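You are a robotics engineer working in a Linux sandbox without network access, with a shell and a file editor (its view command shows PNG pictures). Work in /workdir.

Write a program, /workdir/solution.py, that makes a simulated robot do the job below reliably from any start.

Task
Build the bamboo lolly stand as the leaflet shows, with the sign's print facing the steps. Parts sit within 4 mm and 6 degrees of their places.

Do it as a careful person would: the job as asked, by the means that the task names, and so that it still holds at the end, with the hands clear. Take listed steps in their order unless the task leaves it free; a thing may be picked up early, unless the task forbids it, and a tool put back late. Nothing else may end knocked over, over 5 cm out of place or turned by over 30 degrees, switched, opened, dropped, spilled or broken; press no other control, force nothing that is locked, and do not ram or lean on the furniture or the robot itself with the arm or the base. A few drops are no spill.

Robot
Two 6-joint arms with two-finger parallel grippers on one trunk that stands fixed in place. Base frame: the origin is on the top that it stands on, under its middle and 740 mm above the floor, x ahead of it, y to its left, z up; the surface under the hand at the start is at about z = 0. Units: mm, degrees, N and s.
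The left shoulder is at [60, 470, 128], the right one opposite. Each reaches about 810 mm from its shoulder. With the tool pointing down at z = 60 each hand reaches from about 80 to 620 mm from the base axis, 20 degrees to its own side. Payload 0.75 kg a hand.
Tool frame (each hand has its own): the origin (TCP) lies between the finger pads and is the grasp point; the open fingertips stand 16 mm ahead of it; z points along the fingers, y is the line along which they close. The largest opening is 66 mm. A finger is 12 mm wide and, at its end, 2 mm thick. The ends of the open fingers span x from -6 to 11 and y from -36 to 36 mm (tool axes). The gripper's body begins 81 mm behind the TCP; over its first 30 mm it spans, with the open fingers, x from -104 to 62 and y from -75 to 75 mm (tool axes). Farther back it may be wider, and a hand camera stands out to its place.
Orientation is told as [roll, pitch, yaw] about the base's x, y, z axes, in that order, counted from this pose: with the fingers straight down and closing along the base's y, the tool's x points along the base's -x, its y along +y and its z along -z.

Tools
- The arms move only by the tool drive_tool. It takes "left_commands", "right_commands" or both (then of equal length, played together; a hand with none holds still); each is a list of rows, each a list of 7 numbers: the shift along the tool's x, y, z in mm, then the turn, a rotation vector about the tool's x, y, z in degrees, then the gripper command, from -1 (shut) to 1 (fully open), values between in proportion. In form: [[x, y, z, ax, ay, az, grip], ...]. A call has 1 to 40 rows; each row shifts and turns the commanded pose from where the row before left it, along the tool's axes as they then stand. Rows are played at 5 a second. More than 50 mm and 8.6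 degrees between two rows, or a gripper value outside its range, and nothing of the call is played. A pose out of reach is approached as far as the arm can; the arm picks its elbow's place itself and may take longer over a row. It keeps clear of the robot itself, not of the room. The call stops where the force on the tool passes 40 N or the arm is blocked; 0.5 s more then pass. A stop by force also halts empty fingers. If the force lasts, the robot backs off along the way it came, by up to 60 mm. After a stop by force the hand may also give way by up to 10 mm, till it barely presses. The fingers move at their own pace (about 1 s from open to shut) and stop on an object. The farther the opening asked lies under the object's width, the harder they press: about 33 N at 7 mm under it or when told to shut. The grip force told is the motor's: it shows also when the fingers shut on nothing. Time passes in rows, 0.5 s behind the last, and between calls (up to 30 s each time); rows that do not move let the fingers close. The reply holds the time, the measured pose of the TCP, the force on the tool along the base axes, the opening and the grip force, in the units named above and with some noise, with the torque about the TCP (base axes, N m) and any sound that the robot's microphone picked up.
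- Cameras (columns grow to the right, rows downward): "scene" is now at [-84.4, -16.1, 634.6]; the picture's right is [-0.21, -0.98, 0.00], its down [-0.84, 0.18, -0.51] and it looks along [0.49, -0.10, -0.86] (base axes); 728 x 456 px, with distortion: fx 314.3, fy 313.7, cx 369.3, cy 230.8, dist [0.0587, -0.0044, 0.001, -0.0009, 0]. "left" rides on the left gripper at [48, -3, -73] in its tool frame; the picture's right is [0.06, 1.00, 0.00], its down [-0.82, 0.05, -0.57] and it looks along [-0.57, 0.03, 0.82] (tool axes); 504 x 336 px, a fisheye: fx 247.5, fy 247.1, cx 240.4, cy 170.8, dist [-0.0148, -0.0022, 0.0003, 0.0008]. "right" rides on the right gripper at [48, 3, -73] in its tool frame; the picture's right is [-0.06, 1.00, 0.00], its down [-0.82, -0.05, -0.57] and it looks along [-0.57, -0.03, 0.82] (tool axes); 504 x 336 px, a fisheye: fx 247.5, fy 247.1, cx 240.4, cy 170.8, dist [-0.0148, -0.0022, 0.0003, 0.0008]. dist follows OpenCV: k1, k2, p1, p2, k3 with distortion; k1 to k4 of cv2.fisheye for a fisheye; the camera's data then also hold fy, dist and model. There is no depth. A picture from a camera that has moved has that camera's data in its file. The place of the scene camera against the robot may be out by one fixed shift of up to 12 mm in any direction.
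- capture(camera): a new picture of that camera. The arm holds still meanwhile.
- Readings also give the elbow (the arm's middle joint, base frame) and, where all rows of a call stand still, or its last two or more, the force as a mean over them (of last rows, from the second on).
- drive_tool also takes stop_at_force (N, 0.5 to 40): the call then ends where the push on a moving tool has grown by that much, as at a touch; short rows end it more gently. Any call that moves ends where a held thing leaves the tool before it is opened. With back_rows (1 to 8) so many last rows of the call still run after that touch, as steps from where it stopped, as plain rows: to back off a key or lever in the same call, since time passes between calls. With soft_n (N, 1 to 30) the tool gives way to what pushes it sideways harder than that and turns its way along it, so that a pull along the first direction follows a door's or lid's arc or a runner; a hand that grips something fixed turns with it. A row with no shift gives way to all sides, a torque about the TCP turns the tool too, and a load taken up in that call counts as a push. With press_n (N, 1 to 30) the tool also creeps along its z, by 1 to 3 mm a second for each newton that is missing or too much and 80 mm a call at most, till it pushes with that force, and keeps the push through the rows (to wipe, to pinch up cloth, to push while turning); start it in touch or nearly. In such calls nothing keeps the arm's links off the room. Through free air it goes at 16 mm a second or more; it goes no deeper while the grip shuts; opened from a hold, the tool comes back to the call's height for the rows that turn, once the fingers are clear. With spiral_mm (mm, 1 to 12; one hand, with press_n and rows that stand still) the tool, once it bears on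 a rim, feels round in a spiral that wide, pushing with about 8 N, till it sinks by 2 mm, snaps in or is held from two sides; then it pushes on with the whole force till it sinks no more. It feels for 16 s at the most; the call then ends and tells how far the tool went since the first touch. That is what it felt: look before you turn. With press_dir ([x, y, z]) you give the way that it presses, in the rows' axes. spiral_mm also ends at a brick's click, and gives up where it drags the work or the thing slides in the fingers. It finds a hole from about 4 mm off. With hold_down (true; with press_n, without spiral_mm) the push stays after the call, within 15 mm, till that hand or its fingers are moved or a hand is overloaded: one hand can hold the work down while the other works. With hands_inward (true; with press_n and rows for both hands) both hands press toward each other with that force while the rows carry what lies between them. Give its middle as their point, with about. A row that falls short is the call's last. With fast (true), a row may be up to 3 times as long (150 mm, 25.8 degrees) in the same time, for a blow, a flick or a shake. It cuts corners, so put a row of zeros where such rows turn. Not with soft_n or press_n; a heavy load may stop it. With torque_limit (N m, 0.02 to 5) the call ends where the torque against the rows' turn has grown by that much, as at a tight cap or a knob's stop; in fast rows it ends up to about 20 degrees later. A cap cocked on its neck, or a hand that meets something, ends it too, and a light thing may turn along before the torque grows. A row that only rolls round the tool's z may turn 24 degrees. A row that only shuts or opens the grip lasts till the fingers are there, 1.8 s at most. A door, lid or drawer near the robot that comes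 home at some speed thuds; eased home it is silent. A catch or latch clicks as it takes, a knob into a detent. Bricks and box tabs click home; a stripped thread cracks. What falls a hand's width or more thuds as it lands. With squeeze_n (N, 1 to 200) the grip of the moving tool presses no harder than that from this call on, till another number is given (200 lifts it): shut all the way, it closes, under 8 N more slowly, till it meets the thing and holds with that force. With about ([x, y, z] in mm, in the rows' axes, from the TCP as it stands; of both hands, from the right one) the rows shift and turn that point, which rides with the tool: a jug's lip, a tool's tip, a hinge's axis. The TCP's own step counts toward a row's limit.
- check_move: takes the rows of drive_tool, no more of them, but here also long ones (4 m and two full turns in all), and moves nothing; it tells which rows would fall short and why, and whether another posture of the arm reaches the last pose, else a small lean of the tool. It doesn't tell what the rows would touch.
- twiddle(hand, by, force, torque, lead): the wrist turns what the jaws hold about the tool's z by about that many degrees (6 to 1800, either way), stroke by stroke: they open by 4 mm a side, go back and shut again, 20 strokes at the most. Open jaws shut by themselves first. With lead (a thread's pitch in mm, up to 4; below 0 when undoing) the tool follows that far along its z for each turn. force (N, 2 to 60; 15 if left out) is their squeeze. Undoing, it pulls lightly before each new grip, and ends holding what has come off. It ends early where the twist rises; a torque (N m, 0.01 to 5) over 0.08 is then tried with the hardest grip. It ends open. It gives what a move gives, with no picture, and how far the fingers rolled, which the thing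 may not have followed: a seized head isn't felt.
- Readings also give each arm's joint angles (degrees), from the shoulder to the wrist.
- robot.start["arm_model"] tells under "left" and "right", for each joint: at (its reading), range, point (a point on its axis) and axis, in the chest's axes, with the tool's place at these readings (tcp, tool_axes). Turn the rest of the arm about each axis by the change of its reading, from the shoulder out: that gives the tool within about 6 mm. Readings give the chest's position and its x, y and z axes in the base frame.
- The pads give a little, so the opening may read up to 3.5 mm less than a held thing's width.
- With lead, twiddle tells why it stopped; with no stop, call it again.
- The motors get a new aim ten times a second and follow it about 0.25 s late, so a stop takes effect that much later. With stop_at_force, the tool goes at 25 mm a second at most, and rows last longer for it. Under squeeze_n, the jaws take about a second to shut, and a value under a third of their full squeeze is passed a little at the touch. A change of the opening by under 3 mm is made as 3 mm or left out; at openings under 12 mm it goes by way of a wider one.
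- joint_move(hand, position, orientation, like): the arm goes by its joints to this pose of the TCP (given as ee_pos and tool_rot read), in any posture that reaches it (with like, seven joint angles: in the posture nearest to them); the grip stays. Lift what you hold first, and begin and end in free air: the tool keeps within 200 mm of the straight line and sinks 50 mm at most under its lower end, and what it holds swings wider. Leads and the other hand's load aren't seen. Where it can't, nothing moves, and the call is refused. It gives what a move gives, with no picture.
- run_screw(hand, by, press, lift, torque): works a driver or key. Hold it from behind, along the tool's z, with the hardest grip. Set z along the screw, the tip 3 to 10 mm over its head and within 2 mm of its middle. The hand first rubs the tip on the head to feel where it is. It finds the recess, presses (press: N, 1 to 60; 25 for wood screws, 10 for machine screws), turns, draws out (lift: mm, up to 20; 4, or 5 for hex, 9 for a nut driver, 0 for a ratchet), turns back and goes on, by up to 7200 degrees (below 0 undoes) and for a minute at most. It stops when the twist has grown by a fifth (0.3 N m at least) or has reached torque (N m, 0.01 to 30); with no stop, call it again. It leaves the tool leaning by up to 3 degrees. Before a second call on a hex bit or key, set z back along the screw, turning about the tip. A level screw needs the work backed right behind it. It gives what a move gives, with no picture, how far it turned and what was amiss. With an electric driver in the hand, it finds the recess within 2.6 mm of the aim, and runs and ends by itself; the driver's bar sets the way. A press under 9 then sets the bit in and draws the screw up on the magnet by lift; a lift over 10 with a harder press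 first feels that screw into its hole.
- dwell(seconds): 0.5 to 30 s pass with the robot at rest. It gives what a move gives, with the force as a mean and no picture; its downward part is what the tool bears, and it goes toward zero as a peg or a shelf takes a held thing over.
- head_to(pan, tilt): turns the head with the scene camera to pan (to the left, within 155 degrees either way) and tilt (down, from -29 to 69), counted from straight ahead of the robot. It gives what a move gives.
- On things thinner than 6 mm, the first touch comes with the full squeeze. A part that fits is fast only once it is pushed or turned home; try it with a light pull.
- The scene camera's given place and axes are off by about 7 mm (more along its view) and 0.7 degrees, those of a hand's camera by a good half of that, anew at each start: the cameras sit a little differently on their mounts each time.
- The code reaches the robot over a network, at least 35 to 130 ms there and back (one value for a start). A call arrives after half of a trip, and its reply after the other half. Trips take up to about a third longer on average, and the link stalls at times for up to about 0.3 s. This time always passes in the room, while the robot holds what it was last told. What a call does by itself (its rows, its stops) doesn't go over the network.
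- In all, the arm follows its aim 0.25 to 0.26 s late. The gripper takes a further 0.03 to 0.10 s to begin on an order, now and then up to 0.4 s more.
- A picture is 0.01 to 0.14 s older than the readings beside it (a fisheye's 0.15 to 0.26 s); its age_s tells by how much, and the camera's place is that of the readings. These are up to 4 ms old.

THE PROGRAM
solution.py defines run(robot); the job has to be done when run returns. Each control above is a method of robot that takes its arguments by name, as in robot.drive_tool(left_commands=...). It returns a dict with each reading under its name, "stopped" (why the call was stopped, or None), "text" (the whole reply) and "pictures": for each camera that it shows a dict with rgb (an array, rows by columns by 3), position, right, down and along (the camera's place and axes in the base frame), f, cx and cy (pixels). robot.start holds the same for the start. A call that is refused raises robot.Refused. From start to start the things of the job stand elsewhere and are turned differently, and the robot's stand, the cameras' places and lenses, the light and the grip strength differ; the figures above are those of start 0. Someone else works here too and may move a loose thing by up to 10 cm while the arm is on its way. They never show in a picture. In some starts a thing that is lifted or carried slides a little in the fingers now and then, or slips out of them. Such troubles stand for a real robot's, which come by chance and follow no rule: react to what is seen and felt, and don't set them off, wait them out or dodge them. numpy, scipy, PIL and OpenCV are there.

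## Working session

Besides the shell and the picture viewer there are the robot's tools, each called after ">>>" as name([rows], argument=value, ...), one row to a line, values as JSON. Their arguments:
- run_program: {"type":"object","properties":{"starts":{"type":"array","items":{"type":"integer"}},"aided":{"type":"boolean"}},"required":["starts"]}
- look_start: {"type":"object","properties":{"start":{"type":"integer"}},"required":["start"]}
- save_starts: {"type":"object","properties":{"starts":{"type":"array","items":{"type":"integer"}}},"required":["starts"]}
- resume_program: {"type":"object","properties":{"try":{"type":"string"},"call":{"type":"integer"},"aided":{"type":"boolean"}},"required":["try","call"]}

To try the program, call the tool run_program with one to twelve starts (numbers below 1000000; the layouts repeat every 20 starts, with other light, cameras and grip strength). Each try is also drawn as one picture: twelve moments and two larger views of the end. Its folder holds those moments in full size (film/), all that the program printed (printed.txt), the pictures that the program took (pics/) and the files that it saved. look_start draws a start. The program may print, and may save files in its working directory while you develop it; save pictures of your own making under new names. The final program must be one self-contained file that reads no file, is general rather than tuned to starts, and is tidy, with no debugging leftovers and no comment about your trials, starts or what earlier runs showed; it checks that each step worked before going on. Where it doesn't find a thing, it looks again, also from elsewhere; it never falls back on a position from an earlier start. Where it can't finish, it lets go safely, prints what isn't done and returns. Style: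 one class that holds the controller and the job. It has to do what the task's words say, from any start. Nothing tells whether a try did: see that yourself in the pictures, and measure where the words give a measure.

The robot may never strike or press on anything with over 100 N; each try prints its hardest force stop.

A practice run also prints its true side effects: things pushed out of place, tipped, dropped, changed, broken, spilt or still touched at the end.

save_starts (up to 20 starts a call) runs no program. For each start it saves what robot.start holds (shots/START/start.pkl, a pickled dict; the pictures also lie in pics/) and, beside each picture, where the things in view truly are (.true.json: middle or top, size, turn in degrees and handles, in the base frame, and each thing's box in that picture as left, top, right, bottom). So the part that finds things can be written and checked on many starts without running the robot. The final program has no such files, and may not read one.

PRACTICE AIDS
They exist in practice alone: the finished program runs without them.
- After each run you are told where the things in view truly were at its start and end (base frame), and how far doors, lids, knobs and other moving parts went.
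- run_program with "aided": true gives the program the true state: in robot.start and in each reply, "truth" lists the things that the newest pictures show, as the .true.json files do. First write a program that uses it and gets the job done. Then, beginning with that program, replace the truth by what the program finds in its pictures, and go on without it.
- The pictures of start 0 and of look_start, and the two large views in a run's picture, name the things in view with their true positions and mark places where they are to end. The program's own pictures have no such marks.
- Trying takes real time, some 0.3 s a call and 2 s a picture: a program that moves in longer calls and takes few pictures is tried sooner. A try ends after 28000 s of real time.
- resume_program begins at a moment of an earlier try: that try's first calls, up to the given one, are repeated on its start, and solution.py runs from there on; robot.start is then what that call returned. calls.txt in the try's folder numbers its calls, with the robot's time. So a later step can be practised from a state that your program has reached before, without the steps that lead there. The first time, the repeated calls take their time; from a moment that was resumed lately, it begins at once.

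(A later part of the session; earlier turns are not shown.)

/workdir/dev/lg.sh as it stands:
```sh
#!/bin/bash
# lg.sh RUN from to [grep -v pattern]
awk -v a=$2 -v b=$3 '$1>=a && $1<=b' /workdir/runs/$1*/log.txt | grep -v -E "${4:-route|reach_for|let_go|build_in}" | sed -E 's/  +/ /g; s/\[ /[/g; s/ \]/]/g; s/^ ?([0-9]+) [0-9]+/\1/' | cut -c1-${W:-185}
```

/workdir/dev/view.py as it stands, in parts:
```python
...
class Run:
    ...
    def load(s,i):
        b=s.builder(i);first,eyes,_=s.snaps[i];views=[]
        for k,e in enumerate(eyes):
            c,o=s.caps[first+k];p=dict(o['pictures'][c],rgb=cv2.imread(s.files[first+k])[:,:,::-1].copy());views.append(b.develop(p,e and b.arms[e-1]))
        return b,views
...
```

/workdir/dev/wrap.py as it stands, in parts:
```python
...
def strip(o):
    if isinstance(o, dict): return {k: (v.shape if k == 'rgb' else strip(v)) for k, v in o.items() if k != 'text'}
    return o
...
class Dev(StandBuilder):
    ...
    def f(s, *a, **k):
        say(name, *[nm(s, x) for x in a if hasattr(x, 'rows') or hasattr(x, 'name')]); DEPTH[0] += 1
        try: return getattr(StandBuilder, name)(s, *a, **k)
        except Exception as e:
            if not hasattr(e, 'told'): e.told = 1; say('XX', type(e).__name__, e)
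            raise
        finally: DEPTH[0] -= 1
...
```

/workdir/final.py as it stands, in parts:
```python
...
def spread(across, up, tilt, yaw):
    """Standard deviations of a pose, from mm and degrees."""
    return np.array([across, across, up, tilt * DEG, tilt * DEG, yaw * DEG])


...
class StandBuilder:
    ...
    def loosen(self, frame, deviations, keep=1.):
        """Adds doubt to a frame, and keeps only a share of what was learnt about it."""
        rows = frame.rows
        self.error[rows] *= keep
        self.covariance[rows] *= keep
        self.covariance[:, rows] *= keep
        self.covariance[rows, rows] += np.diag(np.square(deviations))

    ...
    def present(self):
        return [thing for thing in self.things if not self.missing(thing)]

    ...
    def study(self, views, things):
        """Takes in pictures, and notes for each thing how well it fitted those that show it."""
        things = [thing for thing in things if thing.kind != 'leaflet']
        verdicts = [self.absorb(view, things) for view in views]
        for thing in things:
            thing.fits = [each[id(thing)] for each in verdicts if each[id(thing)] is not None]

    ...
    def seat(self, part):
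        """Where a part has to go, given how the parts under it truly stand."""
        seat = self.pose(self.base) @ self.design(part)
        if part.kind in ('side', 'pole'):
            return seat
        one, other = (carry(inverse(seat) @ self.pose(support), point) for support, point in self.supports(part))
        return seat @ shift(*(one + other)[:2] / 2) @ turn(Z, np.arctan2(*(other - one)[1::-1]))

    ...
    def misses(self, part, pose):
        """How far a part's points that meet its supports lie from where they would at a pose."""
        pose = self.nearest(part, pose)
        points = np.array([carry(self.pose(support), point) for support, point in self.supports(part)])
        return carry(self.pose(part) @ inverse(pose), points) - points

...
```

```bash
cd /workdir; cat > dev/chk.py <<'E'
# chk.py < lines "start base x y yaw | kind x y z yaw | ..." : true end poses against the design
import sys,numpy as np
SEAT={'s':[(85,-18.4,60),(-85,-18.4,60)],'r':[(0,-56,53),(0,-18.4,78),(0,19.2,103)],'p':[(100,64,83),(-100,64,83)],'g':[(0,64,182)]}
for line in sys.stdin:
    if not line.strip(): continue
    head,*parts=line.split('|');n,bx,by,yaw=map(float,head.split());c,s=np.cos(np.radians(yaw)),np.sin(np.radians(yaw));worst=turn=0;used=set()
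    for p in parts:
        k,*v=p.split();x,y,z,a=(list(map(float,v))+[yaw])[:4];q=np.array([c*(x-bx)+s*(y-by),-s*(x-bx)+c*(y-by),z])
        d=np.linalg.norm(np.array(SEAT[k])-q,axis=1);used.add((k,d.argmin()));worst=max(worst,d.min());per=180 if k=='r' else 360
        turn=max(turn,abs((a-yaw+per/2)%per-per/2))
    print(int(n),'seats filled',len(used),'worst %.1f mm %.0f deg'%(worst,turn))
E
python3 dev/chk.py <<'E'
100 321 -57 93|s 336 30 60 93|p 252 40 83|s 345 -140 60 93|p 263 -160 83|r 378 -53 53 93|r 340 -56 78 -87|r 303 -57 103 -87|g 257 -59 182 93
101 277 56 88|s 299 141 60 88|p 217 159 83|s 292 -29 60 88|p 208 -41 83|r 333 55 53 88|g 212 59 182 87
102 325 -48 -85|s 300 35 60 -85|p 381 56 83|s 314 -134 60 -85|p 397 -143 83|r 270 -52 53 95|r 307 -49 78 -86|r 345 -46 103 -86|g 389 -43 182 -85
103 239 -26 169|s 160 9 60 169|p 129 -69 83|s 326 -24 60 169|p 325 -108 83|r 250 30 53 -11|r 242 -8 78 169|r 236 -44 103 169|g 226 -88 182 169
104 336 77 19|s 262 32 60 19|p 220 105 83|s 423 86 60 19|p 411 169 83|r 354 24 53 19|r 342 59 78 19|r 330 95 103 19|g 315 137 182 19
105 361 -56 93|s 375 30 60 93|p 291 40 83|s 384 -140 60 93|p 302 -160 83|r 418 -52 53 93|r 379 -54 78 -87|r 342 -56 103 -87|g 297 -59 182 93
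106 336 46 -156|s 251 28 60 -156|p 271 -53 83|s 406 98 60 -156|p 453 28 83|r 313 98 53 24|r 328 63 78 24|r 344 29 103 -156|g 362 -12 182 -156
107 322 -91 176|s 239 -67 60 176|p 219 -149 83|s 409 -78 60 176|p 418 -162 83|r 327 -34 53 -4|r 325 -72 78 176|r 322 -110 103 176|g 319 -156 182 176
108 311 13 -177|s 225 27 60 -177|p 215 -57 83|s 395 37 60 -177|p 415 -45 83|r 308 70 53 3|r 311 33 78 3|r 312 -5 103 -176|g 314 -51 182 -177
109 311 -4 -93|s 297 82 60 -93|p 381 93 83|s 289 -88 60 -93|p 371 -107 83|r 256 -1 53 -93|r 294 -3 78 -93|r 332 -4 103 -93|g 376 -6 182 -93
110 288 35 -172|s 201 41 60 -172|p 197 -43 83|s 369 66 60 -172|p 396 -14 83|r 280 91 53 9|r 285 54 78 8|r 291 17 103 -171|g 297 -28 182 -172
111 315 -104 -82|s 286 -22 60 -82|p 365 4 83|s 309 -190 60 -82|p 392 -193 83|r 260 -111 53 98|r 297 -106 78 98|r 335 -100 103 -82|g 378 -95 182 -82
E
python3 dev/ev.py 023 6 | cut -c1-140
```

```text
100 seats filled 8 worst 1.6 mm 0 deg
101 seats filled 6 worst 1.7 mm 1 deg
102 seats filled 8 worst 1.5 mm 1 deg
103 seats filled 8 worst 1.2 mm 0 deg
104 seats filled 8 worst 1.7 mm 0 deg
105 seats filled 8 worst 1.5 mm 0 deg
106 seats filled 8 worst 0.9 mm 0 deg
107 seats filled 8 worst 1.9 mm 0 deg
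108 seats filled 8 worst 1.9 mm 1 deg
109 seats filled 8 worst 2.1 mm 0 deg
110 seats filled 8 worst 1.1 mm 1 deg
111 seats filled 8 worst 1.7 mm 0 deg
== 023_start100 si0:4 si1:4 ra2:4 ra3:4 ra4:5 po5:4 po6:4 si7:6 le 
== 023_start101 si0:4 si1:4 ra2:4 ra3:4 ra4:4 po5:4 po6:5 si7:4 le 
    297 518 SEARCH po5 5 [210.7 -41.5 56.7 -0.3 0.4 -112.3]
    303 527 SEARCH po5 5 [211.5 -40.7 41.2 -0.4 0.7 -113.2]
    308 533 SEARCH po5 5 [211.9 -40.9 32.8 -0.3 1.1 -112.8]
    367 617 SEARCH po6 7 [221.1 158.3 5.6 0. 1.3 -154.4]
== 023_start102 si0:4 si1:5 ra2:4 ra3:4 ra4:4 po5:4 po6:4 si7:5 le 
    101 139 SEARCH si1 5 [257.1 305.5 37.3 0. -0.3 -90.8]
    101 si1[0.8 -0.3 -12.4 0. -0.2 0.2]
    352 526 SEARCH po5 5 [398.5 -141.8 181.7 165.5 -69.3 -0.8]
    408 606 SEARCH po6 5 [380.8 56.4 8.8 -0.1 1.6 -87.3]
== 023_start103 si0:4 si1:6 ra2:5 ra3:5 ra4:4 po5:10 po6:10 si7:4 le 
    52 85 WIGGLE [0.2 0.8 1.9]
    334 511 WIGGLE [-0.4 1.1 8.]
    404 595 SEARCH po6 5 LOST
    409 601 SEARCH po6 5 [125.9 -58.4 28.6 0.4 4.1 -150.3]
    414 606 SEARCH po6 5 [125.6 -64.2 31.1 0.2 -1. -150.]
    416 617 WIGGLE [-0.2 -0.1 6.5]
    420 618 SEARCH po6 6 [126.3 -54.7 23.1 2.6 8.5 -148.9]
    420 po6[-6.1 -9.9 1. -6.1 3.9 0.7]
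== 023_start104 si0:4 si1:11 si1:10 ra2:4 ra3:4 ra4:4 po5:4 po6:5 si7:6 le 
    80 121 SEARCH si1 5 [321.8 429.6 48.5 3.2 -4.4 -93.3]
    80 si1[-0.4 7.8 -1.9 4.6 -0.7 0.2]
    90 145 SEARCH si1 5 LOST
    96 160 SEARCH si1 5 [256.1 37.8 40.1 -1.6 -0.7 16.5]
    101 166 SEARCH si1 6 [254.8 36.2 32.3 -1.6 -0. 16.7]
    109 183 WIGGLE [0.1 -1.3 9.]
    113 184 SEARCH si1 5 [257.1 33.8 16.2 -7.3 -1.5 16.6]
    126 205 WIGGLE [0.1 -0.7 3.]
    128 212 WIGGLE [0.4 -1.1 8.5]
    132 213 SEARCH si1 5 [257.6 33.4 16.2 -7.4 -1.7 16.6]
    132 si1[0.4 -3.9 3.1 -6.4 -0.4 -0.3]
    147 243 WIGGLE [-0.1 -0.7 8.2]
    152 247 XX RuntimeError the left arm cannot move that way
    233 375 WIGGLE [-0.2 0. 1.8]
    251 396 WIGGLE [-0.8 -0.2 1.3]
    405 634 SEARCH ra4 5 LOST
    542 865 SEARCH po6 5 [214.1 111.1 38.4 0.1 0.9 -142.8]
== 023_start105 si0:4 si1:4 ra2:4 ra3:4 ra4:4 po5:5 po6:4 si7:4 le 
    388 620 SEARCH po6 5 [289.9 42. 10.6 -0.6 2. -102.1]
== 023_start106 si0:4 si1:4 ra2:4 ra3:4 ra4:4 po5:4 po6:4 si7:6 le 
== 023_start107 si0:4 si1:4 ra2:4 ra3:4 ra4:4 po5:4 po6:4 si7:4 le 
    104 167 WIGGLE [-0. 0.1 1.3]
== 023_start108 si0:4 si1:4 ra2:4 ra3:4 ra4:4 po5:4 po6:4 si7:6 le 
    103 160 WIGGLE [-0.2 -0.4 0.8]
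    331 533 FOLLOW po6 0.42 -> 0.71 LOST [0. 0. 0. 0. 0. 0.]
    331 533 XX LookupError the pole is not where it was
    341 542 hunt po6
    345 544 SEARCH po6 1 [351. 395.6 3.9 -0.2 0.5 -75.8]
== 023_start109 si0:4 si1:6 ra2:4 ra3:4 ra4:4 po5:5 po6:4 si7:5 le 
    320 484 WIGGLE [-0.1 -0. 1.2]
    352 536 SEARCH po6 6 [377.2 91.9 60.1 0.5 -0.2 -92.3]
    364 564 SEARCH po6 5 [375.9 93.4 37.2 -0.1 1. -93.1]
== 023_start110 si0:4 si1:4 ra2:4 ra3:4 ra4:4 po5:4 po6:4 si7:4 le 
    366 592 SEARCH po6 5 [202.6 -42.3 7.3 -0.1 2. -152.7]
    414 682 WIGGLE [0.3 0.6 -1.8]
== 023_start111 si0:4 si1:6 ra2:4 ra3:4 ra4:4 po5:4 po6:6 si7:6 le 
    105 145 SEARCH si1 9 [311.2 269.5 34.1 -3.4 -2.3 -91.8]
    105 si1[3. -4.4 -17.2 -1.1 -3.7 -1.8]
    164 235 !! drive_tool stopped in row 6 (right hand): the held thing left the tool; the commanded pose is now the measured one []
    164 235 XX LookupError the rail has slipped from the fingers
    175 245 hunt ra2
    179 246 SEARCH ra2 1 LOST
    185 262 SEARCH ra2 5 [272.8 -414.3 17.9 -1.7 -1.6 91.8]
    359 544 SEARCH po5 5 [174. -48.1 175.6 -88.3 12.9 -45.5]
    461 691 WIGGLE [1.7 -0.1 1.4]
```

View /workdir/runs/023_start101/film.png

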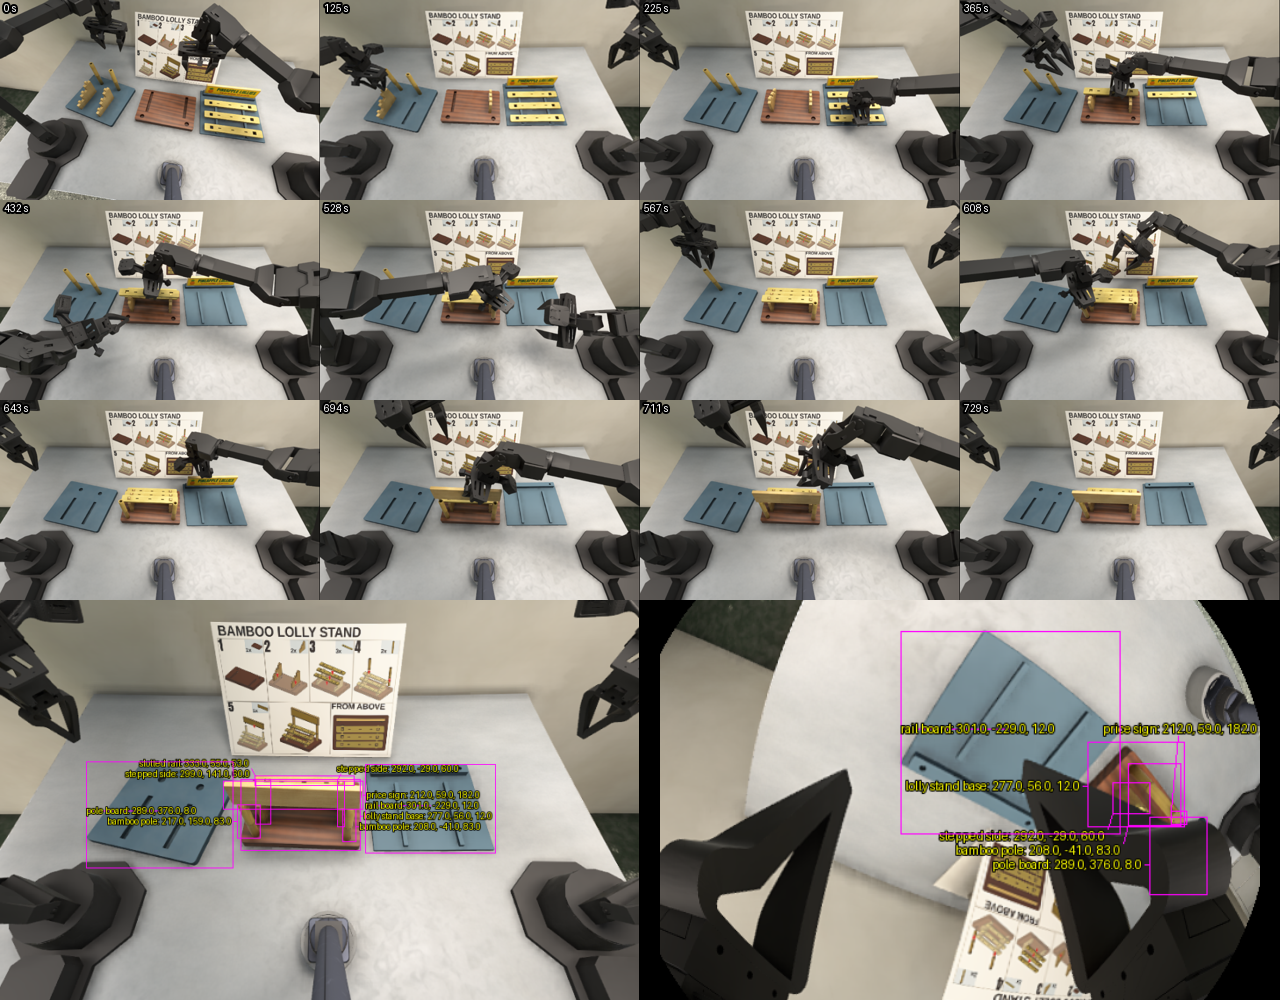

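```bash
cd /workdir; W=200 dev/lg.sh 023_start104 62 175 'zzz'
```

```text
62 12.0R[ba:91 si0:79] 12.1L[ba:91 si0:80] 12.2S[ba:99]
62 plan si1 left (0,8,52 l15+) 1.9 None
62 pick si1
62 route r 2 [26. -24. 96. -2. 104. -8.]
64 route l 3 [-11. -24. 138. 3. 52. 166.]
68 13.0L[poB:91 si1:97] 13.1S[poB:97 si1:89]
69 move l [8. -0.8 -30.3] err [0.1 -0.3 -0.2] [-1. 0.6 -0.3]
72 14.0L[poB:99 si1:88] 14.1S[poB:97 si1:90]
73 move l [7.1 -1.1 -22.9] err [0.1 -0. 0.1] [1.1 0.4 0.5]
75 15.0L[si1:89]
76 grip l 0 11.4
77 move l [0. 0. 45.] err [0. 0.3 -0.3] [0.6 -0.2 -0.3]
80 SEARCH si1 5 [321.8 429.6 48.5 3.2 -4.4 -93.3]
80 FOLLOW si1 0.54 -> 0.75 [0.1 6.6 -2.1 6.2 -0. 0.1]
80 16.0L[si1:77] 16.1S[si1:38] si1[-0.4 7.8 -1.9 4.6 -0.7 0.2]
80 plan si1 left (0,4,52 l10+) 0.0 None
80 put_in left si1
80 route l 4 [-65. 32. 66. 1. 93. 3.]
85 17.0L[ba:94 si1:72] 17.1S[ba:96 si1:75] miss [-1. -0.5 51. -1.1 -0.5 50.8] sd1.32
85 route r 1 [33. 26. 80. 43. 79. -112.]
90 SEARCH si1 5 LOST
90 FOLLOW si1 0.53 -> 0.53 [0. 0. 0. 0. 0. 0.]
90 18.0R[si1:91] 18.1L[si1:44] 18.2S[si1:40] si1[-1.8 -0.9 1.4 -1.4 0.8 -0.6] miss [-3.6 -0.9 51.4 -2.5 -0.6 49.2] sd0.84
91 move l [2.6 -0.2 -16.2] err [0.1 0. 0.3] [-0.3 1.5 0.3]
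91 route r 3 [53. -18. 137. 66. 31. 0.]
96 SEARCH si1 5 [256.1 37.8 40.1 -1.6 -0.7 16.5]
96 FOLLOW si1 0.56 -> 0.62 [0. 0. 0. 0. 0. 0.]
96 19.0R[si1:78] 19.1L[si1:48] 19.2S[si1:65] si1[1.1 -1.3 0.3 -0.4 -0.4 0.4] miss [0.2 1.3 32.2 0. 1.3 32.3] sd0.63
97 move l [-0.1 -1.2 -7.3] err [0.2 0.1 -0.1] [-0.5 0.3 -0.1]
101 SEARCH si1 6 [254.8 36.2 32.3 -1.6 -0. 16.7]
101 FOLLOW si1 0.61 -> 0.83 [-0.6 -2.6 -0. -1.4 0.2 -0.1]
101 20.0R[si1:88] 20.1L[si1:80] 20.2S[si1:76] si1[-0.2 -3.4 0.2 -1.6 0.2 0.] miss [-0.2 -2.3 25.7 -0.4 -2.4 22.9] sd0.67
102 move l [0.5 1.3 -2.1] err [-0.1 -0.2 0.3] [0.7 -0.2 0.5]
106 21.0R[ba:73 si1:83] 21.1L[ba:96 si1:79] 21.2S[ba:95 si1:75] miss [0.4 -0.6 22.9 0.7 -0.5 22.5] sd0.57
107 move l [-0.5 0.4 -14.6] err [0.2 -0.1 -0.1] [-0.7 1. 3.]
108 move l [0.7 -1. -14.5] err [0. 0.2 -0.2] [-1.3 2.6 9.]
109 WIGGLE [0.1 -1.3 9.]
113 SEARCH si1 5 [257.1 33.8 16.2 -7.3 -1.5 16.6]
113 FOLLOW si1 0.65 -> 0.71 [0. 0. 0. 0. 0. 0.]
113 22.0R[si1:76] 22.1L[si1:68] 22.2S[si1:74] si1[0.9 -2. 0.8 -5. -0.3 -0.1] miss [1. -1.1 11.5 1.2 -1.6 1.4] sd0.75
114 move l [0. 0. 42.6] err [0. -0.2 -0.1] [-0.1 0.4 1.5]
115 move l [0.3 -2.3 -15.9] err [0.1 0.1 0.2] [0.4 -0. -0.3]
119 23.0R[ba:74 si1:71] 23.1L[ba:97 si1:74] 23.2S[ba:99 si1:82] si1[-0.3 -1.6 0.6 -1.1 0.2 0.1] miss [0.2 -1.7 34.8 0.2 -1.7 33.] sd0.70
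120 move l [-0.2 1.1 -8.8] err [0. 0. -0.3] [-0.5 0.4 -1.3]
124 24.0R[ba:69 si1:79] 24.1L[ba:91 si1:74] 24.2S[ba:95 si1:82] si1[-0.2 -0.5 0.1 -0.3 0.1 -0.1] miss [-0.6 0.1 23.8 -0.8 0.1 23.3] sd0.58
125 move l [0.8 -0.2 -15.5] err [0. -0.4 -0.] [-0.7 0.6 4.]
126 WIGGLE [0.1 -0.7 3.]
127 move l [-0.1 0.7 -14.5] err [-0.1 -0.7 -0.] [-0. -0.4 8.6]
128 WIGGLE [0.4 -1.1 8.5]
132 SEARCH si1 5 [257.6 33.4 16.2 -7.4 -1.7 16.6]
132 FOLLOW si1 0.54 -> 0.72 [-0.2 -1.9 2.1 -2.7 -0.1 -0.3]
132 25.0R[si1:77] 25.1L[si1:68] 25.2S[si1:77] si1[0.4 -3.9 3.1 -6.4 -0.4 -0.3] miss [0.9 -2.7 14.7 1.7 -3.4 1.5] sd0.66
133 move l [0. 0. 42.5] err [0.1 -0.3 -0.3] [0.3 -0.8 1.7]
134 move l [-0.1 -0. -17.5] err [0. -0.1 -0.2] [0.5 0.1 0.1]
134 route r 3 [87. -16. 120. -25. 29. 146.]
139 26.0R[ba:86 si1:85] 26.1L[ba:97 si1:67] 26.2S[ba:96 si1:82] si1[-0.4 -1.2 -0.3 -0.7 0.3 0.2] miss [0.7 -1.8 33.5 0. -2. 32.2] sd0.60
140 move l [-0.3 1.4 -7.8] err [-0.1 0.3 -0.1] [-0.7 0.6 -1.7]
144 27.0R[ba:80 si1:87] 27.1L[ba:93 si1:69] 27.2S[ba:95 si1:79] miss [-1. 0.2 22.8 -0.9 0.2 23.2] sd0.52
145 move l [0.9 -0.1 -15.] err [0. 0.4 0.2] [-0.4 0.9 2.5]
146 move l [0.4 -0.9 -14.] err [0. 0.4 0.2] [-0.7 1.7 8.]
147 WIGGLE [-0.1 -0.7 8.2]
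151 28.0R[ba:74 si1:74] 28.1L[ba:92 si1:63] 28.2S[ba:93 si1:86] ba[-0.5 -2. -0. -0. -0. 0.7] si1[1.6 -2. 0. -5.8 -1.3 -0.5] miss [-0.4 2.2 10.3 1.9 2.3 -0.5] sd0.89
152 move l [0. 0. 44.5] err [0.1 -0.7 -0.2] [-0.2 -1.4 3.4]
152 XX RuntimeError the left arm cannot move that way
152 withdraw left
152 withdraw right
152 work
154 route l 1 [-24. -23. 95. -0. 108. 5.]
155 route r 1 [26. -24. 96. -2. 104. -7.]
162 31.0S[] 31.1L[] 31.2R[]
162 surveyed 10000000
162 plan si1 left (0,3,47 l35+) 0.0 (0,-30,22 l135-)
162 pass_over left si1
162 route l 1 [-75. 16. 88. -8. 39. -39.]
166 32.0L[si1:81] 32.1S[si1:85] si1[-1.3 -1. 0.4 1.2 1.2 0.8]
166 route r 2 [35. 19. 98. 65. 96. -90.]
170 33.0R[si1:96] 33.1S[si1:92] si1[0.8 0.7 -1. -0.7 -0.9 -0.1]
171 move r [-26.2 16.7 -9.4] err [0.2 -0. -0.2] [-0.1 -0.2 2.4]
174 34.0R[si1:92] 34.1S[si1:94]
175 move r [-19.2 13. -9.5] err [0.1 0.2 -0.1] [-0.2 -0.6 -0.1]
```

```bash
cd /workdir/dev; python3 view.py 023_start104 24.0:1:3.2 24.1:1:1.4 24.2:1:5 27.0:1:3.2 c=4 both=1
```

```text
24.0 b:69 pb:87 rb:-- s:-- s:79 r:-- r:-- r:-- p:-- p:-- s:-- F:1.0
24.1 b:93 pb:-- rb:-- s:95 s:74 r:99 r:-- r:-- p:-- p:-- s:--
24.2 b:95 pb:99 rb:99 s:-- s:82 r:-- r:-- r:-- p:-- p:-- s:92
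27.0 b:80 pb:93 rb:94 s:-- s:87 r:96 r:95 r:97 p:88 p:99 s:80 F:1.0
```

View /workdir/dev/m1.png

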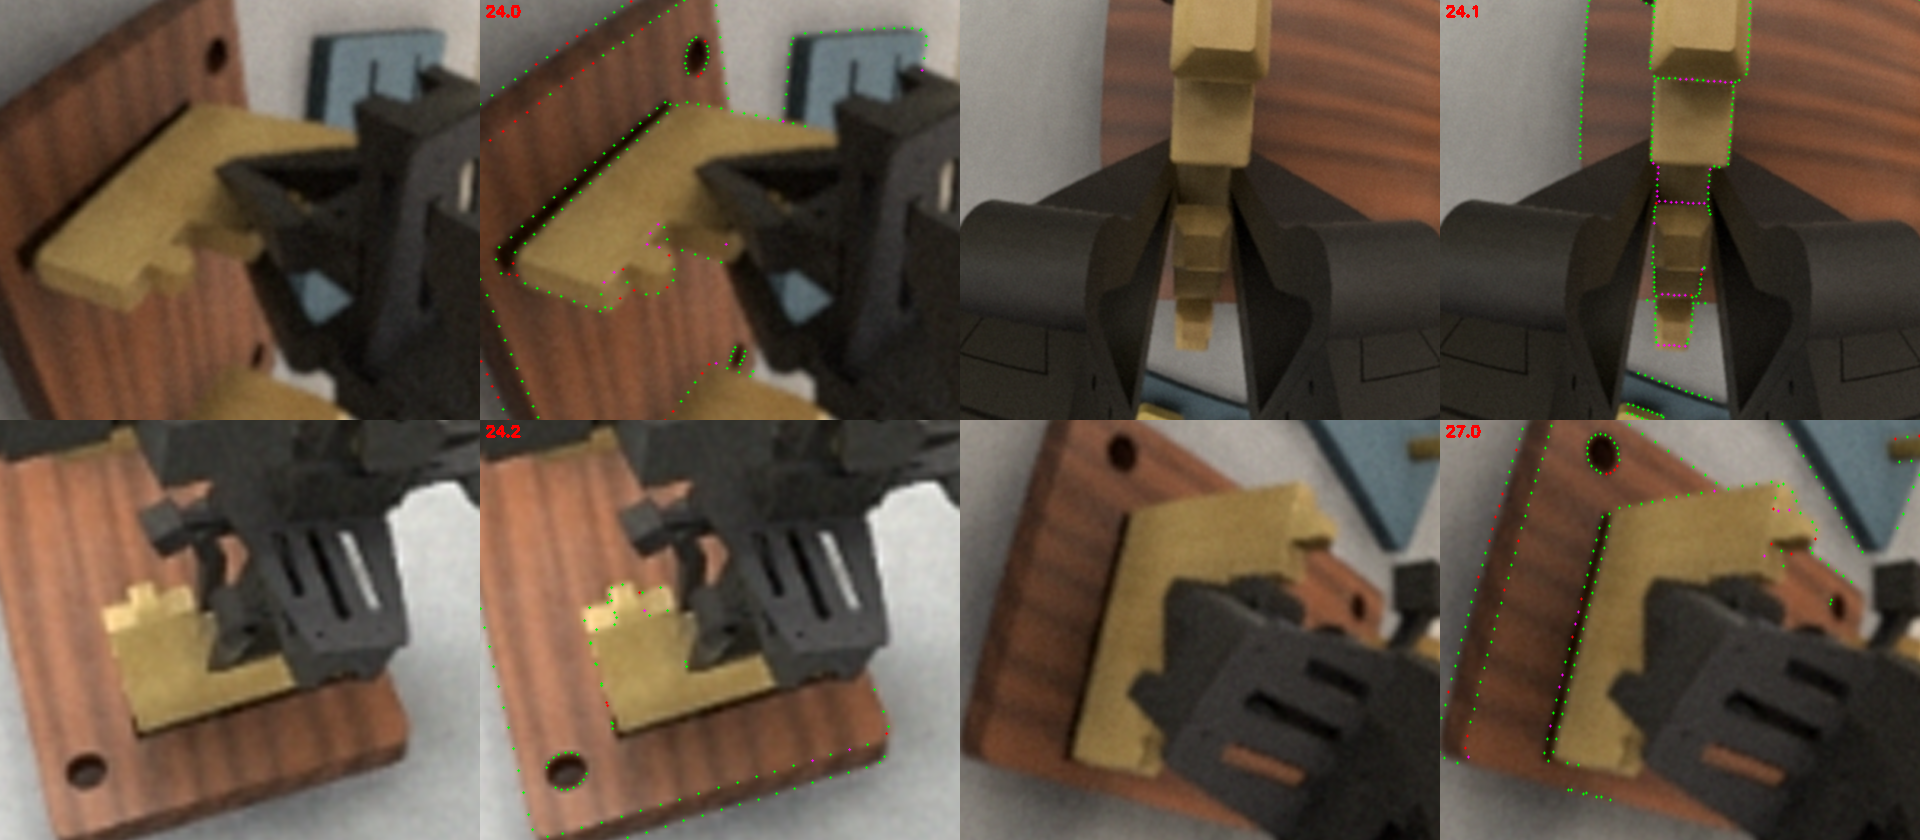

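```bash
cd /workdir/dev; cat > t35.py <<'E'
from view import *
R=Run(sys.argv[1]);k=int(sys.argv[2])
for i in map(int,sys.argv[3:]):
    for mode in 'plain','loose','loose+cal':
        b,views=R.load(i);part=b.parts[k]
        if mode!='plain': b.loosen(part,spread(3,3,3,3))
        if mode=='loose+cal':
            for a in b.arms: b.loosen(a.eye,spread(1,3,.2,.2));b.loosen(a.tool,spread(2,2,.5,.5))
        b.study(views,b.present())
        print(i,'%-10s'%mode,b.misses(part,b.seat(part)).ravel(),[round(f[0],2) for f in part.fits],[round(f[0],2) for f in b.base.fits])
E
python3 t35.py 023_start104 1 18 19 20 21 22 23 24 26 27
```

```text
18 plain      [-3.55 -0.9  51.41 -2.51 -0.62 49.22] [np.float64(0.71), np.float64(0.48), np.float64(0.62)] [np.float64(0.62), np.float64(0.96), np.float64(0.96)]
18 loose      [-0.77 -4.21 54.23 -0.56 -4.4  47.24] [np.float64(0.92), np.float64(0.44), np.float64(0.78)] [np.float64(0.65), np.float64(0.95), np.float64(0.98)]
18 loose+cal  [-2.51 -2.32 53.49 -1.76 -2.32 47.12] [np.float64(0.9), np.float64(0.49), np.float64(0.51)] [np.float64(0.66), np.float64(1.0), np.float64(0.98)]
19 plain      [ 0.22  1.31 32.18  0.03  1.25 32.3 ] [np.float64(0.64), np.float64(0.52), np.float64(0.71)] [np.float64(0.69), np.float64(0.95), np.float64(0.99)]
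19 loose      [ 1.   -1.61 33.89  1.27 -1.58 30.86] [np.float64(0.83), np.float64(0.8), np.float64(0.67)] [np.float64(0.68), np.float64(0.97), np.float64(0.97)]
19 loose+cal  [ 0.89 -1.58 33.77  1.18 -1.54 30.65] [np.float64(0.83), np.float64(0.8), np.float64(0.67)] [np.float64(0.7), np.float64(0.97), np.float64(0.98)]
20 plain      [-0.27  0.02 24.45 -0.66 -0.1  24.16] [np.float64(0.61), np.float64(0.61), np.float64(0.66)] [np.float64(0.7), np.float64(1.0), np.float64(0.99)]
20 loose      [-0.14 -2.4  25.86 -0.26 -2.48 22.91] [np.float64(0.89), np.float64(0.77), np.float64(0.77)] [np.float64(0.71), np.float64(1.0), np.float64(0.97)]
20 loose+cal  [ 0.01 -2.65 25.99  0.06 -2.7  22.58] [np.float64(0.89), np.float64(0.81), np.float64(0.76)] [np.float64(0.68), np.float64(1.0), np.float64(0.99)]
21 plain      [ 0.38 -0.57 22.88  0.72 -0.47 22.48] [np.float64(0.84), np.float64(0.8), np.float64(0.76)] [np.float64(0.74), np.float64(0.98), np.float64(0.97)]
21 loose      [ 0.41 -0.74 23.04  0.94 -0.59 22.36] [np.float64(0.87), np.float64(0.82), np.float64(0.76)] [np.float64(0.73), np.float64(0.98), np.float64(0.97)]
21 loose+cal  [ 0.51 -1.01 23.24  1.04 -0.86 22.22] [np.float64(0.87), np.float64(0.93), np.float64(0.75)] [np.float64(0.73), np.float64(0.98), np.float64(0.97)]
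22 plain      [ 0.96 -1.11 11.53  1.21 -1.57  1.39] [np.float64(0.59), np.float64(0.65), np.float64(0.77)] [np.float64(0.74), np.float64(1.0), np.float64(0.97)]
22 loose      [ 0.94 -2.77 14.21  1.78 -3.37  1.51] [np.float64(0.73), np.float64(0.75), np.float64(0.84)] [np.float64(0.75), np.float64(1.0), np.float64(1.0)]
22 loose+cal  [ 0.77 -2.72 14.49  1.53 -3.38  1.43] [np.float64(0.78), np.float64(0.78), np.float64(0.77)] [np.float64(0.75), np.float64(1.0), np.float64(0.97)]
23 plain      [ 0.15 -1.69 34.78  0.19 -1.7  33.  ] [np.float64(0.73), np.float64(0.75), np.float64(0.83)] [np.float64(0.75), np.float64(0.99), np.float64(1.0)]
23 loose      [-0.02 -3.   35.98  0.41 -2.95 32.08] [np.float64(0.84), np.float64(0.83), np.float64(0.89)] [np.float64(0.77), np.float64(1.0), np.float64(1.0)]
23 loose+cal  [-0.03 -3.21 36.1   0.47 -3.15 32.12] [np.float64(0.83), np.float64(0.91), np.float64(0.87)] [np.float64(0.73), np.float64(1.0), np.float64(1.0)]
24 plain      [-0.59  0.12 23.75 -0.85  0.04 23.28] [np.float64(0.8), np.float64(0.76), np.float64(0.83)] [np.float64(0.7), np.float64(0.95), np.float64(0.97)]
24 loose      [-0.68 -0.8  24.47 -0.85 -0.87 22.73] [np.float64(0.76), np.float64(0.77), np.float64(0.87)] [np.float64(0.7), np.float64(0.96), np.float64(0.96)]
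24 loose+cal  [-0.46 -1.24 24.86 -0.44 -1.26 22.68] [np.float64(0.83), np.float64(0.86), np.float64(0.76)] [np.float64(0.7), np.float64(0.96), np.float64(0.96)]
26 plain      [ 0.67 -1.77 33.45  0.   -1.99 32.18] [np.float64(0.87), np.float64(0.68), np.float64(0.82)] [np.float64(0.88), np.float64(0.99), np.float64(0.97)]
26 loose      [ 0.26 -2.19 33.18 -0.08 -2.3  31.74] [np.float64(0.9), np.float64(0.64), np.float64(0.82)] [np.float64(0.89), np.float64(0.98), np.float64(0.97)]
26 loose+cal  [ 0.38 -2.03 32.8   0.32 -2.07 31.1 ] [np.float64(0.88), np.float64(0.64), np.float64(0.8)] [np.float64(0.91), np.float64(0.98), np.float64(0.97)]
27 plain      [-1.    0.22 22.83 -0.93  0.24 23.14] [np.float64(0.88), np.float64(0.73), np.float64(0.79)] [np.float64(0.81), np.float64(0.95), np.float64(0.96)]
27 loose      [-0.94 -0.1  23.04 -0.85 -0.07 22.81] [np.float64(0.92), np.float64(0.77), np.float64(0.79)] [np.float64(0.83), np.float64(0.94), np.float64(0.96)]
27 loose+cal  [-1.04 -0.1  23.12 -0.95 -0.07 22.92] [np.float64(0.92), np.float64(0.79), np.float64(0.79)] [np.float64(0.81), np.float64(0.94), np.float64(0.96)]
```

```bash
cd /workdir; W=180 dev/lg.sh 023_start103 312 445 'route|grip|13[0-9] ' | grep -v -E "pick|plan" | head -70
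```

```text
316 62.0R[ba:86 po5:76] 62.1L[po5:82] 62.2S[ba:82 po5:86] po5[-0.3 0.3 0. -0.1 -0.3 -0.7] miss [-1.2 2.5 48.4] sd0.39
317 move l [0.5 -1.6 -14.4] err [0.2 0.2 -0.] [-0.8 1.8 -2.6]
322 63.0R[ba:63 po5:84] 63.1L[po5:85] 63.2S[ba:80 po5:81] po5[-0.1 -0.9 -0. -0.3 0.2 0.1] miss [-0.3 2.9 27.9] sd0.34
323 move l [0.5 -2.4 -2.9] err [-0. -0.4 0.6] [0.3 -0. 2.3]
327 64.0R[ba:72 po5:74] 64.1L[po5:81] 64.2S[ba:83 po5:87] miss [1.4 -0.5 27.6] sd0.31
328 move l [-0.2 -0.5 -5.6] err [0.1 0.1 0.2] [0.4 1. -0.3]
332 65.0R[ba:72 po5:87] 65.1L[po5:83] 65.2S[ba:77 po5:99] miss [0.8 0.8 21.8] sd0.28
333 move l [-0.7 -0.6 -13.8] err [-0. -0.7 -0.2] [0.1 -0.5 8.3]
334 WIGGLE [-0.4 1.1 8.]
338 66.0R[ba:68 po5:81] 66.1L[po5:82] 66.2S[ba:82 po5:68] po5[0.3 0.3 -0.4 0.1 -0.1 0.7] miss [-0.3 -0.4 15.6] sd0.41
339 move l [0. 0. 28.4] err [0.1 -0.5 -0.] [0.1 0.6 0.1]
340 move l [0.4 -1.8 -10.1] err [-0.1 -0.1 -0.3] [0.8 1.3 -0.7]
344 67.0R[ba:70 po5:72] 67.1L[po5:76] 67.2S[ba:77 po5:93] po5[0.8 -0.7 -0.2 -0.3 -0.5 -0.1] miss [0.9 2.2 33.8] sd0.39
345 move l [-0.6 -1.2 -8.8] err [0.1 0.1 0.1] [-0.8 1.1 -2.5]
349 68.0R[ba:74 po5:85] 68.1L[po5:86] 68.2S[ba:81 po5:92] po5[0.8 -0.3 0.7 -0.2 -0.6 0.1] miss [-0.7 2.3 22.7] sd0.30
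350 move l [0.9 -1.1 -0.7] err [0. 0.2 0.6] [0.5 0.5 -2.]
354 69.0R[ba:70 po5:78] 69.1L[po5:80] 69.2S[ba:78 po5:99] miss [1.3 1.1 19.7] sd0.28
355 move l [-0.6 -0.9 -0.2] err [-0.1 -0. -0.1] [0.7 -0.9 1.3]
359 70.0R[ba:72 po5:75] 70.1L[po5:78] 70.2S[ba:80 po5:99] miss [0.5 -0.9 20.9] sd0.32
360 move l [-0.8 1. -12.9] err [0. -0.1 -0.] [0.4 0.2 1.9]
361 move l [-0.4 -0.2 -13.4] err [0. -0.4 -0.2] [0.4 -0.3 3.8]
365 71.0R[ba:63 po5:75] 71.1L[po5:83] 71.2S[ba:79] po5[0.9 -0. -0.2 -0.1 -0.4 0.3] miss [-0.3 -0.8 -0.2] sd0.44
367 move l [2.5 40.2 37.5] err [0.1 -0.2 0.] [1.3 -0.8 2.1]
371 72.0R[ba:69 po5:82] 72.1L[po5:97] 72.2S[ba:77 po5:82] po5[-0.1 -0.9 0. -0.5 0.3 -0.6]
376 73.0L[poB:99 po6:66] 73.1S[poB:99 po6:90]
377 move l [5.2 -6.2 -29.7] err [-0. 0.1 -0.3] [2. 2. -1.5]
380 74.0L[poB:99 po6:67] 74.1S[poB:99 po6:99]
381 move l [3.7 -4.5 -21.5] err [0.1 -0.1 0.3] [1.8 1.1 -0.5]
383 75.0L[po6:70]
385 move l [0. 0. 45.] err [-0.2 -0.3 0.1] [-0.9 1.3 -0.2]
388 76.0L[po6:70] 76.1S[po6:89] po6[0.1 0.5 0.3 -0.1 -0.9 -0.]
388 put_in left po6
393 77.0L[ba:92 po6:73] 77.1S[ba:87] miss [-1.5 3.5 54.1] sd0.57
398 78.0R[ba:74 po6:60] 78.1L[ba:91 po6:72] 78.2S[ba:88] miss [-1.4 3.5 55.3] sd0.42
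399 move l [2. -3.1 -21.3] err [0. 0. 0.1] [-0.5 3.5 -0.2]
404 SEARCH po6 5 LOST
404 FOLLOW po6 0.62 -> 0.62 [0. 0. 0. 0. 0. 0.]
404 79.0R[po6:61] 79.1L[po6:14] 79.2S[] po6[0.2 0.3 -0.1 -0.2 -0. 1.1] miss [-0.5 3.3 32.6] sd0.38
405 move l [0.3 -2.8 -7.6] err [-0.2 0.4 -0.5] [0.2 3. -3.]
409 SEARCH po6 5 [125.9 -58.4 28.6 0.4 4.1 -150.3]
409 FOLLOW po6 0.65 -> 0.64 [0. 0. 0. 0. 0. 0.]
409 80.0R[po6:63] 80.1L[po6:33] 80.2S[] miss [0. 3.5 21.5] sd0.37
410 move l [-0.4 -2.8 0.5] err [0. -0.2 0.] [-0.5 0.4 0.7]
414 SEARCH po6 5 [125.6 -64.2 31.1 0.2 -1. -150.]
414 FOLLOW po6 0.63 -> 0.59 [0. 0. 0. 0. 0. 0.]
414 81.0R[po6:57] 81.1L[po6:41] 81.2S[] miss [-0.9 0.1 22.8] sd0.30
415 move l [0.6 -0.1 -14.8] err [0.1 -0.9 -0.2] [-1.2 -2.2 6.6]
416 WIGGLE [-0.2 -0.1 6.5]
420 SEARCH po6 6 [126.3 -54.7 23.1 2.6 8.5 -148.9]
420 FOLLOW po6 0.55 -> 0.73 [-2.7 -7. -0.7 -4.7 1.8 0.]
420 82.0R[po6:60] 82.1L[po6:27] 82.2S[] po6[-6.1 -9.9 1. -6.1 3.9 0.7] miss [0.1 8.4 15.] sd0.67
421 move l [0. 0. 29.] err [0. -0.1 -0.] [-0.1 1.3 1.7]
422 move l [0.3 0.9 -11.4] err [-0. 0.1 0.5] [-0.5 1.5 1.3]
426 83.0R[ba:81 po6:52] 83.1L[ba:94 po6:80] 83.2S[ba:86] po6[0.1 0.1 0.5 0.7 -0.4 -0.] miss [-0.4 1.8 35.8] sd0.40
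427 move l [0.7 -2.8 -10.7] err [-0. -0.2 -0.8] [-0.4 -1. 1.8]
431 84.0R[ba:79 po6:52] 84.1L[ba:94 po6:86] 84.2S[ba:89] miss [-0.6 -1.7 26.3] sd0.32
432 move l [0.4 0.9 -4.3] err [0. 0.1 0.5] [-0.4 1.4 -1.1]
436 85.0R[ba:82 po6:40] 85.1L[ba:91 po6:85] 85.2S[ba:88] miss [0.2 1.5 20.3] sd0.41
437 move l [0.2 -1.3 -0.8] err [0. -0.1 0.3] [-0.6 0.4 0.3]
441 86.0R[ba:82 po6:42] 86.1L[ba:99 po6:86] 86.2S[ba:88] miss [-0.4 -0.5 20.2] sd0.46
442 move l [0.5 0.2 -12.2] err [0. 0.2 -0.3] [-0.2 0.4 -0.3]
443 move l [0.2 -0.4 -11.2] err [-0. -0.3 -0.1] [0.1 -0.3 3.1]
```

```bash
cd /workdir/dev; python3 t35.py 023_start103 6 78 79 80 81 82 | sed 's/np.float64//g'; python3 view.py 023_start103 78.1 79.1 81.0 82.0 c=2 z=1.5
```

```text
78 plain      [-1.4   3.51 55.26] [(0.61), (0.73)] [(0.75), (0.93), (0.89)]
78 loose      [-1.44  4.59 55.3 ] [(0.57), (0.69)] [(0.75), (0.92), (0.86)]
78 loose+cal  [-1.66  4.59 55.26] [(0.56), (0.67)] [(0.78), (0.92), (0.89)]
79 plain      [-0.48  3.3  32.62] [(0.58), (0.64)] [(0.75), (0.95), (0.95)]
79 loose      [-0.44  3.83 35.75] [(0.63), (0.52)] [(0.81), (0.95), (0.95)]
79 loose+cal  [-2.29  5.04 33.68] [(0.72), (0.34)] [(0.77), (0.96), (0.95)]
80 plain      [ 0.01  3.53 21.49] [(0.67), (0.66)] [(0.88), (0.97), (0.95)]
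80 loose      [-0.43  4.31 21.25] [(0.63), (0.57)] [(0.88), (0.97), (0.95)]
80 loose+cal  [-1.07  4.2  21.25] [(0.68), (0.37)] [(0.88), (0.97), (0.91)]
81 plain      [-0.92  0.15 22.8 ] [(0.64), (0.62)] [(0.74), (0.97), (0.95)]
81 loose      [-1.03  0.89 22.4 ] [(0.67), (0.62)] [(0.8), (0.97), (0.95)]
81 loose+cal  [-0.93  0.23 22.98] [(0.64), (0.61)] [(0.78), (0.97), (0.95)]
82 plain      [ 1.05  2.43 15.62] [(0.56), (0.54)] [(0.73), (0.97), (0.91)]
82 loose      [ 0.46  4.76 15.32] [(0.56), (0.76)] [(0.74), (0.97), (0.91)]
82 loose+cal  [ 0.48  5.   14.63] [(0.55), (0.62)] [(0.74), (0.97), (0.91)]
78.1 b:91 pb:-- rb:84 s:-- s:-- r:-- r:99 r:99 p:83 p:72 s:--
79.1 b:94 pb:-- rb:89 s:-- s:14 r:-- r:99 r:99 p:88 p:63 s:--
81.0 b:73 pb:92 rb:99 s:-- s:-- r:-- r:-- r:84 p:68 p:63 s:-- F:0.98
82.0 b:72 pb:92 rb:99 s:-- s:-- r:91 r:-- r:85 p:72 p:55 s:-- F:1.0
```

View /workdir/dev/m1.png

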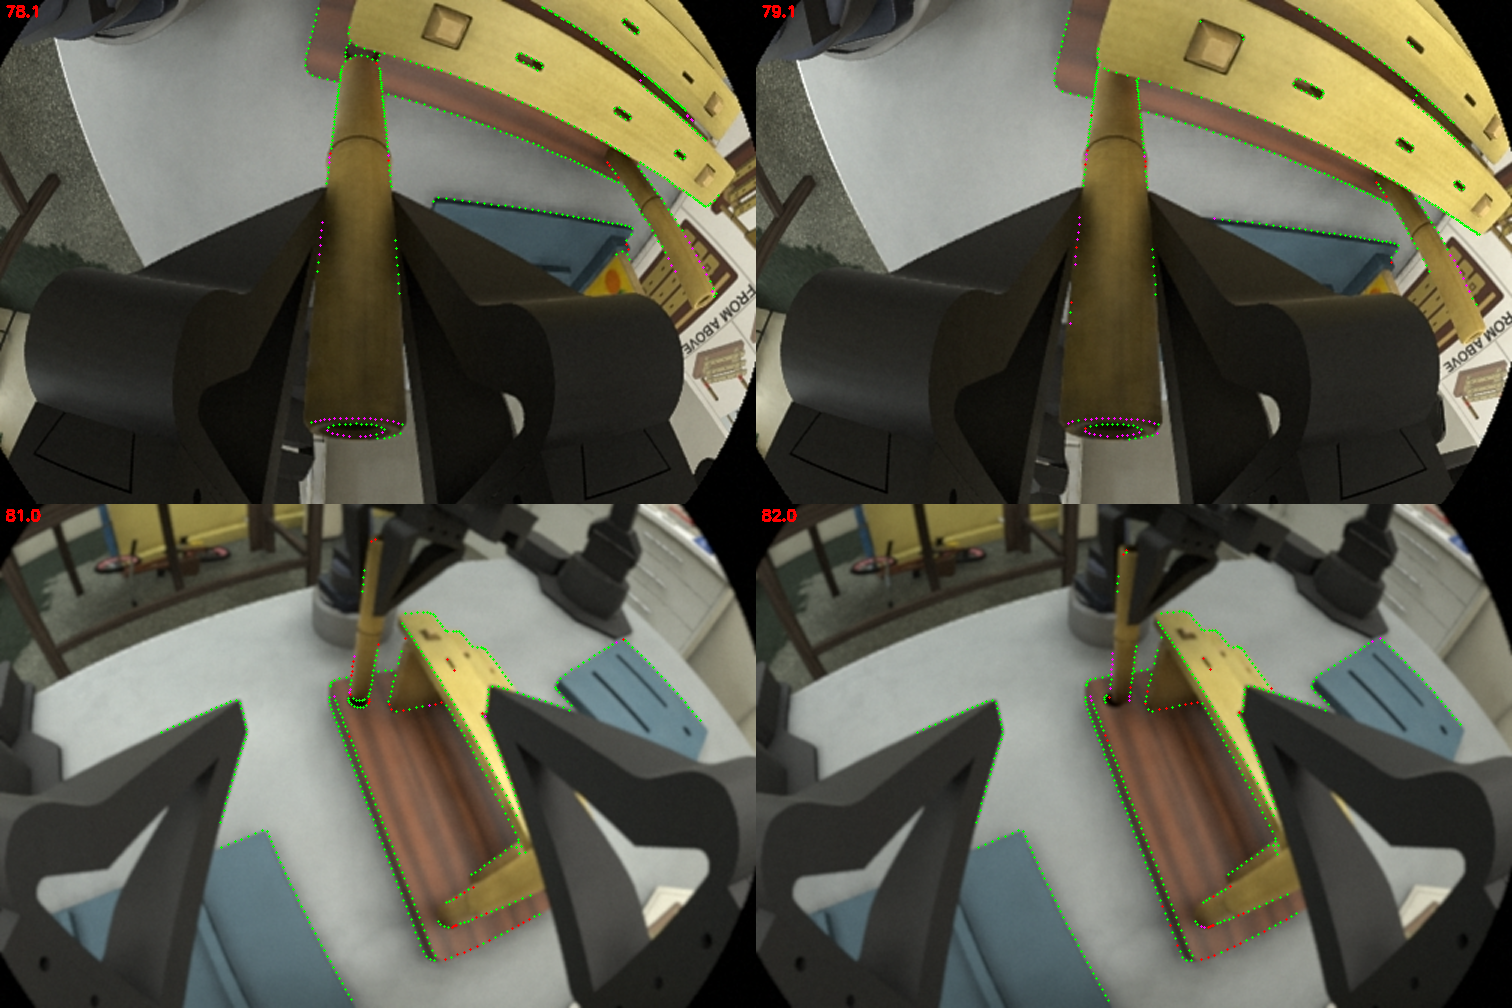

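>>> save_starts(starts=[200,201,202,203,204,205,206,207,208,209,210,211,212,213,214,215,216,217,218,219])

```text
shots/200: start.pkl, pics/000_scene.true.json, pics/000_right.true.json, pics/000_left.true.json
shots/201: start.pkl, pics/000_scene.true.json, pics/000_right.true.json, pics/000_left.true.json
shots/202: start.pkl, pics/000_scene.true.json, pics/000_right.true.json, pics/000_left.true.json
shots/203: start.pkl, pics/000_scene.true.json, pics/000_right.true.json, pics/000_left.true.json
shots/204: start.pkl, pics/000_scene.true.json, pics/000_right.true.json, pics/000_left.true.json
shots/205: start.pkl, pics/000_scene.true.json, pics/000_right.true.json, pics/000_left.true.json
shots/206: start.pkl, pics/000_scene.true.json, pics/000_right.true.json, pics/000_left.true.json
shots/207: start.pkl, pics/000_scene.true.json, pics/000_right.true.json, pics/000_left.true.json
shots/208: start.pkl, pics/000_scene.true.json, pics/000_right.true.json, pics/000_left.true.json
shots/209: start.pkl, pics/000_scene.true.json, pics/000_right.true.json, pics/000_left.true.json
shots/210: start.pkl, pics/000_scene.true.json, pics/000_right.true.json, pics/000_left.true.json
shots/211: start.pkl, pics/000_scene.true.json, pics/000_right.true.json, pics/000_left.true.json
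shots/212: start.pkl, pics/000_scene.true.json, pics/000_right.true.json, pics/000_left.true.json
shots/213: start.pkl, pics/000_scene.true.json, pics/000_right.true.json, pics/000_left.true.json
shots/214: start.pkl, pics/000_scene.true.json, pics/000_right.true.json, pics/000_left.true.json
shots/215: start.pkl, pics/000_scene.true.json, pics/000_right.true.json, pics/000_left.true.json
shots/216: start.pkl, pics/000_scene.true.json, pics/000_right.true.json, pics/000_left.true.json
shots/217: start.pkl, pics/000_scene.true.json, pics/000_right.true.json, pics/000_left.true.json
shots/218: start.pkl, pics/000_scene.true.json, pics/000_right.true.json, pics/000_left.true.json
shots/219: start.pkl, pics/000_scene.true.json, pics/000_right.true.json, pics/000_left.true.json
```

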